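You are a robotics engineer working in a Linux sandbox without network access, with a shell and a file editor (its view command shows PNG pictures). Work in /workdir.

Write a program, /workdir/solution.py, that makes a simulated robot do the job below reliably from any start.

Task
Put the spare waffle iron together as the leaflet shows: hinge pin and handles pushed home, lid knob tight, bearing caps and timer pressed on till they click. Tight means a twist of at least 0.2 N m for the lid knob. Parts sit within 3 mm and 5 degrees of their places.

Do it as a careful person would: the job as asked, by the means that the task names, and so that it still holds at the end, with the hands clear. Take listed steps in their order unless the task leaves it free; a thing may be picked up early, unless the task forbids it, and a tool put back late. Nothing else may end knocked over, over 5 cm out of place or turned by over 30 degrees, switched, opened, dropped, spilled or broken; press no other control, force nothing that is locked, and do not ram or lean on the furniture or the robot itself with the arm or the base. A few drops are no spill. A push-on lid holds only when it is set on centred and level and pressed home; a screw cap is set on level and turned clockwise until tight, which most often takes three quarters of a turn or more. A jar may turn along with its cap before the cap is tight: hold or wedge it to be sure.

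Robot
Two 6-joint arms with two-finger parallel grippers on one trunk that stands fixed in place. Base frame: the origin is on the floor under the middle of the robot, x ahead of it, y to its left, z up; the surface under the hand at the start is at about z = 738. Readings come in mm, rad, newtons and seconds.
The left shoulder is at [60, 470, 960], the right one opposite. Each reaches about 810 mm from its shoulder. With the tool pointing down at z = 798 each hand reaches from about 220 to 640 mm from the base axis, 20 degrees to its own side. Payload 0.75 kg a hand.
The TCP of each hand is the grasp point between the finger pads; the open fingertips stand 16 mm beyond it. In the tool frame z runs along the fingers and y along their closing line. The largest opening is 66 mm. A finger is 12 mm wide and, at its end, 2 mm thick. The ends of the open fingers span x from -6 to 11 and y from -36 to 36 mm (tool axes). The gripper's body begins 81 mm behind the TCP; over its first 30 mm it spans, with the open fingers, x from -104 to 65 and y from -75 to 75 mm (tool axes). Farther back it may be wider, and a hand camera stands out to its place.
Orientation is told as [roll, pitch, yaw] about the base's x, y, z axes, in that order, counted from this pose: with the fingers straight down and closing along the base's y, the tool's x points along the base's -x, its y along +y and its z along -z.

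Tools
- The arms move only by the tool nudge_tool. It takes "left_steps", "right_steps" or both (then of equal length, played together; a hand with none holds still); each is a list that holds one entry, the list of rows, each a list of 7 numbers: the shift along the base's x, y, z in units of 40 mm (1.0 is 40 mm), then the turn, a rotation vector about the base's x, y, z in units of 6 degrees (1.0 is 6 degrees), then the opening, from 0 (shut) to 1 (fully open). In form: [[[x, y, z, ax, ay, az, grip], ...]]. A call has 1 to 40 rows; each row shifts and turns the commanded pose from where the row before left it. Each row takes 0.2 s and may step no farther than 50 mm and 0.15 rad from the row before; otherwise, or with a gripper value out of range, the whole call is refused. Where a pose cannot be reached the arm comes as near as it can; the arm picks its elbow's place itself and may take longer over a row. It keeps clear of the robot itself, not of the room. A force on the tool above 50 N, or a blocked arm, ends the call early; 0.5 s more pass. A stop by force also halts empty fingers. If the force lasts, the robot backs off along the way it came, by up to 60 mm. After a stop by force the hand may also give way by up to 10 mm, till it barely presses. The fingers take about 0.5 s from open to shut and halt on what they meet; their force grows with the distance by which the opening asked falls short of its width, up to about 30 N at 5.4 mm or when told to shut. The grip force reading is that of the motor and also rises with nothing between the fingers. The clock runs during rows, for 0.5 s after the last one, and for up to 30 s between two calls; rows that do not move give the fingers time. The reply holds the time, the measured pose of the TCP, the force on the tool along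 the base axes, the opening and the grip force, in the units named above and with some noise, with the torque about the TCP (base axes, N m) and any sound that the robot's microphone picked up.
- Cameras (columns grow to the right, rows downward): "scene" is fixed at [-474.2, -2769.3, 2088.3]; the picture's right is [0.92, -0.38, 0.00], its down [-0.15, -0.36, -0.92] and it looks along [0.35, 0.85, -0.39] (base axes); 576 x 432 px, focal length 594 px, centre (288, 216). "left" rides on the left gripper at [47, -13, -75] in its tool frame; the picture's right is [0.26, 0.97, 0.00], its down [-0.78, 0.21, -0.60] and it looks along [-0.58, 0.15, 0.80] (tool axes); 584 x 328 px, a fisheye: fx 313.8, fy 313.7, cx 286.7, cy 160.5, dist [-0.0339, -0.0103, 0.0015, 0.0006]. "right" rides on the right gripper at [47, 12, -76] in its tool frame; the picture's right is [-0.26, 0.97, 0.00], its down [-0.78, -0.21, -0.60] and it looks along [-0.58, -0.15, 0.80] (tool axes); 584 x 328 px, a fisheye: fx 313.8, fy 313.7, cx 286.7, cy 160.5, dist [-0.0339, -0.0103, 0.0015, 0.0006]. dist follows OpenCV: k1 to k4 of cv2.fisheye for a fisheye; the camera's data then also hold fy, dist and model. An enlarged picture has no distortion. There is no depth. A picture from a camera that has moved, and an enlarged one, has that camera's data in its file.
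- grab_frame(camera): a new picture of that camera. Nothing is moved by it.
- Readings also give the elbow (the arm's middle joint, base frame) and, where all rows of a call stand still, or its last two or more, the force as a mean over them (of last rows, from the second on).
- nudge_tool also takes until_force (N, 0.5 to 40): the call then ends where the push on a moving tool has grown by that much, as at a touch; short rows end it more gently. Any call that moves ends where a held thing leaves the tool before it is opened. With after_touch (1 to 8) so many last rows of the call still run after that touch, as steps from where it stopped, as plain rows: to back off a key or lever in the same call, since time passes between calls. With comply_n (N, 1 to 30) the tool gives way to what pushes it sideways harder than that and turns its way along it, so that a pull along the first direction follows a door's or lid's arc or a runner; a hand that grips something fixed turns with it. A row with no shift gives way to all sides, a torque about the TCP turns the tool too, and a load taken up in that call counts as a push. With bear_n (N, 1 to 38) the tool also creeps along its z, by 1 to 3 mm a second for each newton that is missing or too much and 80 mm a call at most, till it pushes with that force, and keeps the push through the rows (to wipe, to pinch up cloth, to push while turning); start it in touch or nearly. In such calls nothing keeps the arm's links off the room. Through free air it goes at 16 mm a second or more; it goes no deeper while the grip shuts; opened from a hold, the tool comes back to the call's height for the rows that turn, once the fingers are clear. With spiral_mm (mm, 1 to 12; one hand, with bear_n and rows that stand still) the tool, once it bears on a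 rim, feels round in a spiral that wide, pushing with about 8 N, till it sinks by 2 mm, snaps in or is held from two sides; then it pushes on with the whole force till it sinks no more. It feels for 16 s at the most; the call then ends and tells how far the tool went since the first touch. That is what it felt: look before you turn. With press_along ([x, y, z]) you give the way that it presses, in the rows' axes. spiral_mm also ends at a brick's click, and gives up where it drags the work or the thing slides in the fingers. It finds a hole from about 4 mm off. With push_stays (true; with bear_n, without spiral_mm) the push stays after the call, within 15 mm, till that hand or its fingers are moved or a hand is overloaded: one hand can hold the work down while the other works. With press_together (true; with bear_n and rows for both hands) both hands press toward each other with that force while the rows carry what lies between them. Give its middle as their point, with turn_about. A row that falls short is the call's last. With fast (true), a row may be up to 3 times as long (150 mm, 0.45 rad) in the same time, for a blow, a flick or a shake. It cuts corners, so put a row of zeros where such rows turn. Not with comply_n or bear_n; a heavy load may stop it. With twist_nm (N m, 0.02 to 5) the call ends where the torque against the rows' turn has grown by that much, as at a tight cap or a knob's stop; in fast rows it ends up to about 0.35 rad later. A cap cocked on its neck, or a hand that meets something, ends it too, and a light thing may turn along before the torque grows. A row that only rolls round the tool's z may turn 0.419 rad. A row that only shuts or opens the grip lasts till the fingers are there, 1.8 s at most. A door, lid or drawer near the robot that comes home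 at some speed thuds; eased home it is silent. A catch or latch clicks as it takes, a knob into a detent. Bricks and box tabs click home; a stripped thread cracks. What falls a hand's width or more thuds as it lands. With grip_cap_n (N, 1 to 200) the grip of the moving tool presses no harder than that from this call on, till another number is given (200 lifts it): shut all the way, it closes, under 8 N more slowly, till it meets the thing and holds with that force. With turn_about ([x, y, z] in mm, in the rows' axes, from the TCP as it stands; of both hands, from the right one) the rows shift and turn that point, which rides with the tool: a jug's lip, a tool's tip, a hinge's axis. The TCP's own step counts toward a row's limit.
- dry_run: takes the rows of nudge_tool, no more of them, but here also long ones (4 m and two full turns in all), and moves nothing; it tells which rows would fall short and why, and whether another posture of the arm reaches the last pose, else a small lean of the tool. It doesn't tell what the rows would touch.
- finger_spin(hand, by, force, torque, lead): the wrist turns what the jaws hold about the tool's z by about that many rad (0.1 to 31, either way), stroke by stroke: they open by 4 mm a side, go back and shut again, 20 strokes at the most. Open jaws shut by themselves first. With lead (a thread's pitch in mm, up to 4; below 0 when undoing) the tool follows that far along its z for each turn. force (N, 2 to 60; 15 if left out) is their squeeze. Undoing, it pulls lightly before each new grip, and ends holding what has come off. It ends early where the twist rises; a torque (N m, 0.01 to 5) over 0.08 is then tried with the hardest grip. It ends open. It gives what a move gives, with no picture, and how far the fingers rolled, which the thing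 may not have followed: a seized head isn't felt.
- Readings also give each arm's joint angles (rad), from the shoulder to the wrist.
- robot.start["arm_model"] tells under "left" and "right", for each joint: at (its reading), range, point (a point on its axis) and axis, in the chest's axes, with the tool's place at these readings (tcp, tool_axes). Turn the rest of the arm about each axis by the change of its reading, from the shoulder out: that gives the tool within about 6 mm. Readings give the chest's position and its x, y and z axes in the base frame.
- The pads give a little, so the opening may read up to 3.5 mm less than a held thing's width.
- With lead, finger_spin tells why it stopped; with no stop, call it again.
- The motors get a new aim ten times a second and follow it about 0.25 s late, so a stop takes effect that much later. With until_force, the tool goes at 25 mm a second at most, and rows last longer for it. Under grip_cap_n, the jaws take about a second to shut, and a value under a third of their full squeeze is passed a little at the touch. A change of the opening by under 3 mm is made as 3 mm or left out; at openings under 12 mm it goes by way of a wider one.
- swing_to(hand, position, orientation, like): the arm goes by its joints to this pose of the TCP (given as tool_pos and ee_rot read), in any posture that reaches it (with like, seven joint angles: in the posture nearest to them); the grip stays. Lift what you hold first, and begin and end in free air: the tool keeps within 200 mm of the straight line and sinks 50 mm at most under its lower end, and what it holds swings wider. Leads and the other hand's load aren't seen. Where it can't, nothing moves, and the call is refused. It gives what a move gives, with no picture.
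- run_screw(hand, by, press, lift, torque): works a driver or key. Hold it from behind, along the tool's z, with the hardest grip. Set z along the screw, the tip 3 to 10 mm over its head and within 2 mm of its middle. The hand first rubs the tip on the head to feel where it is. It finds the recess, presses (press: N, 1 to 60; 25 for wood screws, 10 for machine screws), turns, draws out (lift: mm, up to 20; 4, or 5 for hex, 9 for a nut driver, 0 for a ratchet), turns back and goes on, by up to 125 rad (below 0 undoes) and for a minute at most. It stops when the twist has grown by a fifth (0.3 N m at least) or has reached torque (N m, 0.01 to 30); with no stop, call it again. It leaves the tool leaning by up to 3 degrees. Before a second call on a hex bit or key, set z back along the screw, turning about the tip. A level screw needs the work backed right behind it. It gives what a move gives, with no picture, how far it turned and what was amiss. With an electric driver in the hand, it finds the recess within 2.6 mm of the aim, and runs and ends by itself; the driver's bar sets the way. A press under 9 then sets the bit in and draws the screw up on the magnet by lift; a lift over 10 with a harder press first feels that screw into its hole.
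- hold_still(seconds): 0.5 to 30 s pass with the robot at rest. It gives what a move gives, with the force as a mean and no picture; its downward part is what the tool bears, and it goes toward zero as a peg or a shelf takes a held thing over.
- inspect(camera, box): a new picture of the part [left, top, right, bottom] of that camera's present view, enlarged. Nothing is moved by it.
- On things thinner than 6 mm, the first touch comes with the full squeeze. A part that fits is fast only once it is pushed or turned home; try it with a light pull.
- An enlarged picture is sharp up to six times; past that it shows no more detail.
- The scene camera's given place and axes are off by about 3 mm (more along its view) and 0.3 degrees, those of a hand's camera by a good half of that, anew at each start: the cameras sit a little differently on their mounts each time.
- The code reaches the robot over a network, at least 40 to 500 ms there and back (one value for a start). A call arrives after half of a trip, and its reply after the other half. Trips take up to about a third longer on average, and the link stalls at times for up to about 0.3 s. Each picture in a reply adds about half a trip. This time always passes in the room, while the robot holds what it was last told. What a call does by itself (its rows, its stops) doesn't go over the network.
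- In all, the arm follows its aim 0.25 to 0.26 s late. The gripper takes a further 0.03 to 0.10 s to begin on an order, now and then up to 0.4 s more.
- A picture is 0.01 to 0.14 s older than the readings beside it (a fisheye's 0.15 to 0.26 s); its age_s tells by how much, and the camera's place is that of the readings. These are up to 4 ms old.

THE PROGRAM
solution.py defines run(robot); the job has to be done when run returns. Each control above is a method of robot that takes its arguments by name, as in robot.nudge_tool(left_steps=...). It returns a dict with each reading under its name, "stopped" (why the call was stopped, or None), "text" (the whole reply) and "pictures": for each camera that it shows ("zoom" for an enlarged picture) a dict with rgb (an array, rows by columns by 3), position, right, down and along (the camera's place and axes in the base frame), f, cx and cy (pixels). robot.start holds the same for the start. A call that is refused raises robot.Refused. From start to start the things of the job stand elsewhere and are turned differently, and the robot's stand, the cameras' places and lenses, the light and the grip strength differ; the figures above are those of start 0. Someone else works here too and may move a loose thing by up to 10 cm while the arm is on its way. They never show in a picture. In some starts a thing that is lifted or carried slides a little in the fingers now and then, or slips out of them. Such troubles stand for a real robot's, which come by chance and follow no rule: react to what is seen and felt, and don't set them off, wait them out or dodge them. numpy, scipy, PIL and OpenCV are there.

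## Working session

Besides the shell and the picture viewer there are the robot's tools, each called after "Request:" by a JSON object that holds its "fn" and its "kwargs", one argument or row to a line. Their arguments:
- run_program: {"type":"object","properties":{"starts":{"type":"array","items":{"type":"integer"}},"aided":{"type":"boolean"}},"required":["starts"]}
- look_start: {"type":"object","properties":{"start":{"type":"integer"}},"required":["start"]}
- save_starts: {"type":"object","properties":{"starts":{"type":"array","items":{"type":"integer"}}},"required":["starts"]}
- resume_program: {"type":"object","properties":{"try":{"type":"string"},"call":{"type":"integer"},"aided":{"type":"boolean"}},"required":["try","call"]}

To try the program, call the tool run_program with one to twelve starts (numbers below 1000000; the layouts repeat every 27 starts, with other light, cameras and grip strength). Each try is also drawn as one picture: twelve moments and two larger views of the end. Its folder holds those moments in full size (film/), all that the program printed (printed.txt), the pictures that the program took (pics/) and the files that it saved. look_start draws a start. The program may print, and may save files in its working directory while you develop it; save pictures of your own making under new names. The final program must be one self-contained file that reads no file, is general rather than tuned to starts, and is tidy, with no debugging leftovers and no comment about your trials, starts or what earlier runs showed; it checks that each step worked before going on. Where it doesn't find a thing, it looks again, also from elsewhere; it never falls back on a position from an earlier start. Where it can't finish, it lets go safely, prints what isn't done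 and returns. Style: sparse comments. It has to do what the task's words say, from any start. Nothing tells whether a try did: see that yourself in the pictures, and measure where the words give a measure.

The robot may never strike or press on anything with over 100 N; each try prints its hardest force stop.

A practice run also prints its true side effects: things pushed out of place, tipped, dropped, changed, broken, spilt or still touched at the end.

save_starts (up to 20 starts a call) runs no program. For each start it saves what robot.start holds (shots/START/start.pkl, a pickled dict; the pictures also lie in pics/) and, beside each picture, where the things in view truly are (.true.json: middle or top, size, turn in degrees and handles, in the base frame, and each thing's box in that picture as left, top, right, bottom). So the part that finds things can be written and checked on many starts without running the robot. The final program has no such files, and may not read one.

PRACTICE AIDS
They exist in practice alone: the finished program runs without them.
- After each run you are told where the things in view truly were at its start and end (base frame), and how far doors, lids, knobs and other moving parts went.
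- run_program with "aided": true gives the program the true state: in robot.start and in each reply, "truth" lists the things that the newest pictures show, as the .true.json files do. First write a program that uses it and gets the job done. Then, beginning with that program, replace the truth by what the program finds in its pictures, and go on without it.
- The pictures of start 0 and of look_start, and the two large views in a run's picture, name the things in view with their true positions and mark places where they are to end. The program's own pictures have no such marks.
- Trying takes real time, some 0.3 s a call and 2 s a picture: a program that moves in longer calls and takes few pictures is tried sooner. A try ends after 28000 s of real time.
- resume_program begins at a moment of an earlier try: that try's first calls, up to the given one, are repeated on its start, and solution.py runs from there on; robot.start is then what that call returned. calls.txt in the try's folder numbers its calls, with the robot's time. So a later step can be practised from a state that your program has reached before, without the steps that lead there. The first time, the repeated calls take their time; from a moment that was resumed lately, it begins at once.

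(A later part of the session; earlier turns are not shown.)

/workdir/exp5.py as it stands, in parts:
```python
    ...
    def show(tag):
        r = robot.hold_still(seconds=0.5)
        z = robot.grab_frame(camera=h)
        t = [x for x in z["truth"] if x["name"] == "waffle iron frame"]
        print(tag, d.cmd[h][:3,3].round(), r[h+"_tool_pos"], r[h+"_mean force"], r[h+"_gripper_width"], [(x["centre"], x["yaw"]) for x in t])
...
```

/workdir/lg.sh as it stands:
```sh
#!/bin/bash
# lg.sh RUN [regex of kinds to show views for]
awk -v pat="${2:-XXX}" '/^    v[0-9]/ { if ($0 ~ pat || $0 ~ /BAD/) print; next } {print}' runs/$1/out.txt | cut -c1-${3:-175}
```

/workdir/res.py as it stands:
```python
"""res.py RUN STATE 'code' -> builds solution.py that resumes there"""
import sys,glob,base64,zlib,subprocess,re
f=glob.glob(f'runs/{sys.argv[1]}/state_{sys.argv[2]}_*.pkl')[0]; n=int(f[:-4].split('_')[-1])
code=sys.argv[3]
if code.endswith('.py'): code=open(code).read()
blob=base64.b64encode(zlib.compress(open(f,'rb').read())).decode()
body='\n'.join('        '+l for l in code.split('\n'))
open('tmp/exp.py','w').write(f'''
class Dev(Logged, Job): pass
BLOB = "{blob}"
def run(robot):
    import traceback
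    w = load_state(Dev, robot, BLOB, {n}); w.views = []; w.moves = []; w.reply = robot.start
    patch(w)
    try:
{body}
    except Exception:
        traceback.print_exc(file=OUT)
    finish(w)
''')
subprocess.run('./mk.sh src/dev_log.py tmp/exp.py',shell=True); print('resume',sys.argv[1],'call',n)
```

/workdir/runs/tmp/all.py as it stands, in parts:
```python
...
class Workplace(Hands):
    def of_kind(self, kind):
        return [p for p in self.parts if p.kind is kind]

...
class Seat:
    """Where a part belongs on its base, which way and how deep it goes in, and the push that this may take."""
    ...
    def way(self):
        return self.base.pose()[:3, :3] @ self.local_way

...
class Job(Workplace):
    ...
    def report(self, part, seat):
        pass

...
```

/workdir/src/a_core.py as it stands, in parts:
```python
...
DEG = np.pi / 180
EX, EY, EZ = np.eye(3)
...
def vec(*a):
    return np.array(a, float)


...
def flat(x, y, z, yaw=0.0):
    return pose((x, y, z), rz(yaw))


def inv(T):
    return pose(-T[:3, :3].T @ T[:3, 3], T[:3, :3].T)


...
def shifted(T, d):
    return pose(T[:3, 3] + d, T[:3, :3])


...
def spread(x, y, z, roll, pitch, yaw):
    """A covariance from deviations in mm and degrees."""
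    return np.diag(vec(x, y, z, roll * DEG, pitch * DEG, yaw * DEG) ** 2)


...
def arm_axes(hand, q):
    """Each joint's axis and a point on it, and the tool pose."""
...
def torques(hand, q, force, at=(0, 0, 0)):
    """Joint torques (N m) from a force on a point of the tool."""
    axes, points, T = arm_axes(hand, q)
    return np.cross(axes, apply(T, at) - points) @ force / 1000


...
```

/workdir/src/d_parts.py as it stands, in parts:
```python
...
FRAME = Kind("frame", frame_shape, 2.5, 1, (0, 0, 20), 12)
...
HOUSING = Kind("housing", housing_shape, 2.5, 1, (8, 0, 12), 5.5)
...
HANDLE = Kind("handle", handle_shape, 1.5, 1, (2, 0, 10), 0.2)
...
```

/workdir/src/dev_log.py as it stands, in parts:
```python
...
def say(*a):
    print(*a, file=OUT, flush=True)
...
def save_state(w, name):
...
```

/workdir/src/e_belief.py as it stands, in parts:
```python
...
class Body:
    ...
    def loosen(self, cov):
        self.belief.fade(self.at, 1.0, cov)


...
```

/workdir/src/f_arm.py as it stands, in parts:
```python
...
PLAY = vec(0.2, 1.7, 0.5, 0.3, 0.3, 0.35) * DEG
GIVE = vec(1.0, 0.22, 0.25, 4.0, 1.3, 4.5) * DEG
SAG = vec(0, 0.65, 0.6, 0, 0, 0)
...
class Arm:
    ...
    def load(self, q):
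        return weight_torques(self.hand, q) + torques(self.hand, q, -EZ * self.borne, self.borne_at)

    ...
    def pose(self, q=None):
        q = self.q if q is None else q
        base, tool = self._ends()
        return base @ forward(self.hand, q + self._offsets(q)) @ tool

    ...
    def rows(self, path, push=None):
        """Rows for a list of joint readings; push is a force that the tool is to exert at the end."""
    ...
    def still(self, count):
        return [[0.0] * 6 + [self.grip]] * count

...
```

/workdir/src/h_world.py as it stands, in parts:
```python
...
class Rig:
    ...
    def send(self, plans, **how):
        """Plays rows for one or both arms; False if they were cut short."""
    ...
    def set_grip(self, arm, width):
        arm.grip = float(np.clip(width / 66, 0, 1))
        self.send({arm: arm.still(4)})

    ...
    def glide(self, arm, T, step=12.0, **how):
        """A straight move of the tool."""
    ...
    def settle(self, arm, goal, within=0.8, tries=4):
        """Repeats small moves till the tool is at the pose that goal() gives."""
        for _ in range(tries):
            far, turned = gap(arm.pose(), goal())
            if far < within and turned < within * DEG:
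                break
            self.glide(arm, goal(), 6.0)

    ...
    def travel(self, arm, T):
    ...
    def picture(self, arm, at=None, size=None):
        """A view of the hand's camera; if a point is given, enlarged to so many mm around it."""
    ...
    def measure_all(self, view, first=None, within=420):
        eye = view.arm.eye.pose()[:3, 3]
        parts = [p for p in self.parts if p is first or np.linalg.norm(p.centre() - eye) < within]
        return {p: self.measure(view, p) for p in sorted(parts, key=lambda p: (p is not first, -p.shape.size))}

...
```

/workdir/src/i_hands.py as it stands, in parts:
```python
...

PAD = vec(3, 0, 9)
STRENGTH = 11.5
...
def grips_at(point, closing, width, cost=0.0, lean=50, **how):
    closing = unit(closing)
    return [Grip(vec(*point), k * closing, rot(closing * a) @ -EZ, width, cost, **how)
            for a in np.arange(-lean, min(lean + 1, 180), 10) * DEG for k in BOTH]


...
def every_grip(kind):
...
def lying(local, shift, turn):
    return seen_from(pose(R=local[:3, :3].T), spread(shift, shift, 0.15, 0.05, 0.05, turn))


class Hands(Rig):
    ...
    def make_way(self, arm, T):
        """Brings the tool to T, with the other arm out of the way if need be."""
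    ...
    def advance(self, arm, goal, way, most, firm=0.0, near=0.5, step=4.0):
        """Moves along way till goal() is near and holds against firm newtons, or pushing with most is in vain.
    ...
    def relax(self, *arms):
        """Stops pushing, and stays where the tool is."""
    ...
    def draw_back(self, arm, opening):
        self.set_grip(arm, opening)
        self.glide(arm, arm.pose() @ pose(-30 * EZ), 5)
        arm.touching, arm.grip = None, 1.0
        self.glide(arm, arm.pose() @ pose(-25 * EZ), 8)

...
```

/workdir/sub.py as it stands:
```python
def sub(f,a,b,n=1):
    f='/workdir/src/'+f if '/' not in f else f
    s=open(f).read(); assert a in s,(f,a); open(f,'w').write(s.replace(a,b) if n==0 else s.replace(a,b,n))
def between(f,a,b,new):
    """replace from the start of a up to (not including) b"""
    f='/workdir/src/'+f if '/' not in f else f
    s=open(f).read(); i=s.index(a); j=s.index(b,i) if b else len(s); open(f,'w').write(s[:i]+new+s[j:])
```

```bash
cd /workdir && ./lg.sh 020_start24 "XXX" 150 | tail -n +3
```

```text
      adv c511 r F0.0 left -1.1 off (-1.9 0.2 -1.1 | 0.0 0.2 0.1) w40.0 f[-12.   0.   4.] dq[-0.1  0.9 -0.1  0.8  0.1 -0.5]
   held w22.8 (2.4 -0.1 -1.9 | 0.9 1.4 0.2)
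      adv c526 r F0.0 left 37.9 off (3.4 -37.8 0.6 | -0.1 0.0 0.2) w22.8 f[ 3. -1. -5.] dq[ 0.3 -1.1  0.3  0.1 -0.7  0.2]
      adv c527 r F0.0 left 36.4 off (4.7 -36.1 0.9 | -0.0 -0.4 0.2) w22.8 f[-4. -1.  0.] dq[ 0.5  0.1  0.3  0.3 -0.6  0.5]
      adv c528 r F0.0 left 35.1 off (3.8 -34.8 -0.6 | -0.0 -0.0 -0.1) w22.8 f[-8. -3.  2.] dq[ 0.6  0.4  0.3  0.3 -0.4  0.2]
      adv c529 r F0.0 left 34.9 off (3.6 -34.7 -0.5 | -0.1 0.2 -0.3) w22.8 f[-5. -2.  0.] dq[ 0.8  0.   0.4  0.3 -0.7  0.1]
      adv c530 r F2.0 left 25.6 off (3.3 -25.4 -0.5 | 0.5 -0.2 0.9) w22.8 f[ 8.  1. -3.] dq[ 0.3 -0.8  0.6  0.2 -0.6  0.1]
      adv c531 r F2.0 left 20.6 off (1.8 -20.5 -0.3 | 0.4 0.0 0.6) w22.8 f[-2. -1. -4.] dq[ 0.9 -0.7  0.3 -0.  -0.5  0.7]
      adv c532 r F2.0 left 16.7 off (1.5 -16.6 -0.3 | 0.1 -0.1 -0.2) w22.8 f[-2. -3.  0.] dq[ 0.9 -0.1  0.2  0.3 -0.4 -0.2]
      adv c533 r F2.0 left 15.2 off (1.5 -15.1 -0.0 | 0.1 0.0 0.0) w22.8 f[-10.  -6.   3.] dq[ 1.3  0.5  0.3  0.3 -0.6  0.3]
      adv c534 r F2.0 left 15.1 off (1.9 -14.9 -0.1 | 0.1 0.0 0.0) w22.8 f[-11.  -5.   4.] dq[ 1.5  0.5  0.4  0.3 -0.6  0.5]
      adv c535 r F4.0 left 13.5 off (1.7 -13.4 0.1 | 0.1 0.0 -0.1) w22.8 f[-1. -5.  3.] dq[ 2.   0.1  0.5  0.8 -0.7  0.3]
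      adv c536 r F4.0 left 13.3 off (1.7 -13.2 0.1 | 0.1 0.0 -0.1) w22.8 f[ 1. -6.  4.] dq[ 2.2  0.   0.7  0.8 -0.8  0.5]
   REPORT c543 handle vs seat (42.7 0.3 0.2 | 0.4 -0.3 -0.2) truth [432.0, -383.0, 874.0] z[863.0, 885.0] yaw -84.0
      adv c551 l F0.0 left 0.7 off (1.7 -1.2 1.0 | -0.2 -0.6 0.0) w65.8 f[-6.  8.  3.] dq[ 0.2  0.8 -0.1  0.4 -0.2 -0.3]
## saved tip 561
      adv c562 r F0.0 left 44.7 off (5.3 -44.4 -0.5 | 0.0 -0.1 -0.1) w0.0 f[ 2. -1.  3.] dq[0.5 0.8 0.3 0.  0.5 0.2]
      adv c562 l F-0.0 left -0.2 off (-0.4 0.1 0.4 | -0.1 -0.1 -0.1) w55.8 f[ 2. -2. 14.] dq[ 0.3  2.1  0.3 -0.3 -0.1 -0.1]
      adv c563 r F0.0 left 43.7 off (5.7 -43.4 0.4 | 0.1 -0.2 -0.1) w0.0 f[11. -4. -4.] dq[ 0.6 -0.9  0.5  0.   0.1  0.4]
      adv c563 l F-0.0 left -0.2 off (-0.4 0.1 0.4 | -0.1 -0.1 -0.1) w55.8 f[-2.  3. 14.] dq[ 0.2  2.1  0.3 -0.4  0.2  0.1]
      adv c564 r F1.5 left 38.4 off (5.3 -38.0 1.5 | 0.2 -0.3 0.4) w0.0 f[ 8. -2. -5.] dq[ 0.6 -0.7  0.4  0.1  0.2  0.4]
      adv c564 l F-1.5 left -0.2 off (-0.4 0.1 0.4 | -0.1 -0.1 -0.1) w55.8 f[-3.  6. 14.] dq[ 0.6  2.1  0.2 -0.2 -0.1  0.2]
      adv c565 r F1.5 left 32.5 off (4.1 -32.2 1.3 | 0.2 -0.3 0.7) w0.0 f[12. -4. -4.] dq[ 0.5 -0.7  0.4  0.2  0.2  0.5]
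      adv c565 l F-1.5 left -0.2 off (-0.4 0.1 0.4 | -0.1 -0.1 -0.1) w55.8 f[-3.  5. 14.] dq[ 0.6  2.1  0.2 -0.2 -0.1  0.3]
      adv c566 r F1.5 left 26.8 off (3.6 -26.5 1.7 | 0.2 -0.3 0.7) w0.0 f[12. -3. -4.] dq[ 0.6 -0.7  0.5  0.2  0.1  0.5]
      adv c566 l F-1.5 left -0.2 off (-0.4 0.1 0.4 | -0.1 -0.1 -0.1) w55.8 f[-3.  5. 13.] dq[ 0.5  2.1  0.2 -0.3 -0.1  0.3]
      adv c567 r F1.5 left 20.3 off (2.8 -20.1 1.7 | 0.2 -0.2 0.7) w0.0 f[12. -3. -4.] dq[ 0.4 -0.7  0.5  0.3  0.   0.4]
      adv c567 l F-1.5 left -0.2 off (-0.4 0.1 0.4 | -0.1 -0.1 -0.1) w55.8 f[-7. 10. 13.] dq[ 0.5  2.1  0.2 -0.3 -0.1  0.3]
      adv c568 r F1.5 left 13.8 off (2.2 -13.6 1.3 | 0.1 -0.3 0.6) w0.0 f[12. -3. -4.] dq[ 0.4 -0.7  0.4  0.3  0.3  0.3]
      adv c568 l F-1.5 left -0.2 off (-0.4 0.1 0.4 | -0.1 -0.1 -0.1) w55.8 f[-7. 10. 14.] dq[ 0.5  2.1  0.2 -0.3 -0.1  0.3]
      adv c569 r F1.5 left 7.4 off (2.1 -7.2 1.6 | 0.1 -0.4 0.8) w0.0 f[12. -2. -4.] dq[ 0.4 -0.8  0.6  0.3  0.2  0.5]
      adv c569 l F-1.5 left -0.2 off (-0.4 0.1 0.4 | -0.1 -0.1 -0.1) w55.8 f[-2.  4. 13.] dq[ 0.5  2.1  0.2 -0.4 -0.1  0.3]
      adv c570 r F1.5 left 4.0 off (1.5 -3.9 1.9 | 0.2 -0.4 0.2) w0.0 f[12. -4. -4.] dq[ 1.  -0.7  0.4  0.1  0.2  0.5]
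      adv c570 l F-1.5 left -0.2 off (-0.4 0.1 0.4 | -0.1 -0.1 -0.1) w55.8 f[-2.  4. 13.] dq[ 0.5  2.1  0.2 -0.4 -0.1  0.3]
      adv c571 r F1.5 left 3.9 off (1.4 -3.8 1.4 | 0.1 -0.4 -0.2) w0.0 f[12. -4. -4.] dq[ 1.4 -0.7  0.3  0.3  0.3  0.5]
      adv c571 l F-1.5 left -0.2 off (-0.4 0.1 0.4 | -0.1 -0.1 -0.1) w55.8 f[-3.  4. 14.] dq[ 0.5  2.1  0.2 -0.4 -0.1  0.3]
      adv c572 r F3.1 left 3.5 off (0.9 -3.4 0.6 | 0.1 -0.3 -0.4) w0.0 f[10. -6. -2.] dq[ 2.  -0.1  0.2  0.3  0.7  0.5]
      adv c572 l F-3.1 left -0.2 off (-0.4 0.1 0.4 | 0.2 -0.0 -0.1) w55.8 f[-7. 11. 14.] dq[ 0.9  2.   0.4  0.  -0.8  0.1]
      adv c573 r F5.0 left 3.4 off (-0.1 -3.4 0.6 | 0.1 -0.1 -0.4) w0.0 f[ 2. -8.  0.] dq[2.8 0.4 0.1 0.6 0.8 0.4]
      adv c573 l F-5.0 left -0.2 off (-0.4 0.1 0.4 | 0.2 -0.0 -0.1) w55.8 f[-8. 15. 15.] dq[ 1.4  1.9  0.4  0.6 -1.4 -0.1]
      truth [('housing', [409.0, -164.0, 880.0]), ('handle', [427.0, -343.0, 875.0]), ('bearing cap', [390.0, 25.0, 871.0]), ('bearing cap', [419.0, -
      adv c575 r F7.0 left 3.3 off (-0.1 -3.4 0.4 | 0.1 0.1 -0.5) w0.0 f[ -2. -10.   3.] dq[ 3.5  0.9 -0.   0.9  0.8  0.2]
      adv c575 l F-7.0 left -0.1 off (-0.4 0.0 0.3 | 0.2 -0.0 -0.1) w55.8 f[-8. 17. 17.] dq[ 2.   1.9  0.5  0.9 -1.8 -0.2]
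      truth [('housing', [409.0, -164.0, 880.0]), ('handle', [427.0, -343.0, 875.0]), ('bearing cap', [390.0, 25.0, 871.0]), ('bearing cap', [419.0, -
      adv c577 r F9.2 left 3.3 off (-0.6 -3.4 -1.7 | 0.2 0.4 -0.4) w0.0 f[ -6. -12.   1.] dq[ 4.4  0.7 -0.1  1.4  1.1  0.2]
      adv c577 l F-9.2 left -0.0 off (-0.4 -0.0 0.2 | -0.1 -0.2 0.0) w55.8 f[-8. 19. 19.] dq[ 2.6  2.   0.2  1.2 -1.8 -0.3]
      truth [('housing', [408.0, -164.0, 880.0]), ('handle', [427.0, -343.0, 875.0]), ('bearing cap', [390.0, 25.0, 871.0]), ('bearing cap', [419.0, -
      adv c579 r F11.6 left 3.3 off (-0.0 -3.3 2.7 | 0.3 -0.4 -0.3) w0.0 f[  9. -17.  -5.] dq[ 5.3 -0.3 -0.2  1.6  1.3  0.6]
      adv c579 l F-11.6 left -0.0 off (-0.5 -0.0 0.3 | -0.1 -0.2 0.0) w55.8 f[-8. 23. 19.] dq[ 3.3  1.9 -0.5  1.6 -2.  -0.3]
      truth [('housing', [408.0, -164.0, 880.0]), ('handle', [427.0, -343.0, 875.0]), ('bearing cap', [390.0, 25.0, 871.0]), ('bearing cap', [419.0, -
   !! call 581 nudge_tool {'heard': 'pop'}
      adv c581 r F14.2 left 1.7 off (-1.5 -1.9 -0.5 | 0.8 0.5 -0.1) w0.0 f[ -7. -19.   1.] dq[ 6.3  0.7 -0.1  1.9  1.   0.6]
      adv c581 l F-14.2 left -0.0 off (-0.5 -0.0 0.3 | -0.1 -0.2 0.0) w55.8 f[-17.  36.  18.] dq[ 4.   1.9 -0.7  2.  -2.5 -0.3]
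      adv c582 r F14.2 left 2.1 off (-1.0 -2.2 2.9 | 0.7 0.2 -0.5) w0.0 f[ 12. -21.  -4.] dq[ 6.6 -0.5  0.4  1.9  1.   0.4]
      adv c582 l F-14.2 left 0.1 off (-0.5 -0.1 0.2 | -0.1 -0.2 0.0) w55.8 f[-17.  36.  18.] dq[ 4.   1.8 -0.6  2.  -2.5 -0.3]
      truth [('housing', [408.0, -163.0, 880.0]), ('handle', [426.0, -342.0, 874.0]), ('bearing cap', [390.0, 27.0, 874.0]), ('bearing cap', [419.0, -
      adv c584 r F17.2 left 1.9 off (-1.4 -2.1 2.2 | 0.7 0.4 -0.5) w0.0 f[  4. -23.   3.] dq[7.6 0.8 0.4 2.4 1.4 0.3]
      adv c584 l F-17.2 left 0.1 off (-0.5 -0.2 0.3 | -0.1 -0.1 -0.1) w55.8 f[-15.  38.  20.] dq[ 4.9  1.7 -0.8  2.3 -3.2 -0.1]
      truth [('housing', [408.0, -162.0, 881.0]), ('handle', [426.0, -342.0, 874.0]), ('bearing cap', [390.0, 27.0, 875.0]), ('bearing cap', [419.0, -
   !! call 586 nudge_tool {'stopped': 'stopped in row 6 (right hand): the arm was blocked; the commanded pose is now the measured one'}
      adv c586 r F20.4 left -1.0 off (-3.1 0.7 0.3 | 1.0 0.9 -0.1) w0.0 f[ -1. -26.   1.] dq[ 0.3  0.1 -0.2 -0.1  0.3  0.1]
      adv c586 l F-20.4 left 1.3 off (0.4 -1.2 0.2 | -0.4 -0.3 -0.0) w55.8 f[-9. 35. 20.] dq[ 0.2 -0.1  0.  -0.  -0.5  0. ]
    v594 l drip pan      BAD m0.36 n 30 s 2.9 d(0.4 0.0 -0.2 | -0.1 0.0 -0.1) err [-0.77  0.42 -2.47] -0.1
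    v594 l bearing cap   BAD m0.19 n195 s 2.1 d(0.0 -0.5 0.1 | -0.2 0.1 0.3) err [ 1.96 -9.49 -9.34] 0.1
   REPORT c597 handle vs seat (-3.5 0.3 -0.1 | -1.2 0.2 0.5) truth [426.0, -339.0, 873.0] z[862.0, 884.0] yaw -85.0
## saved s7 597
```

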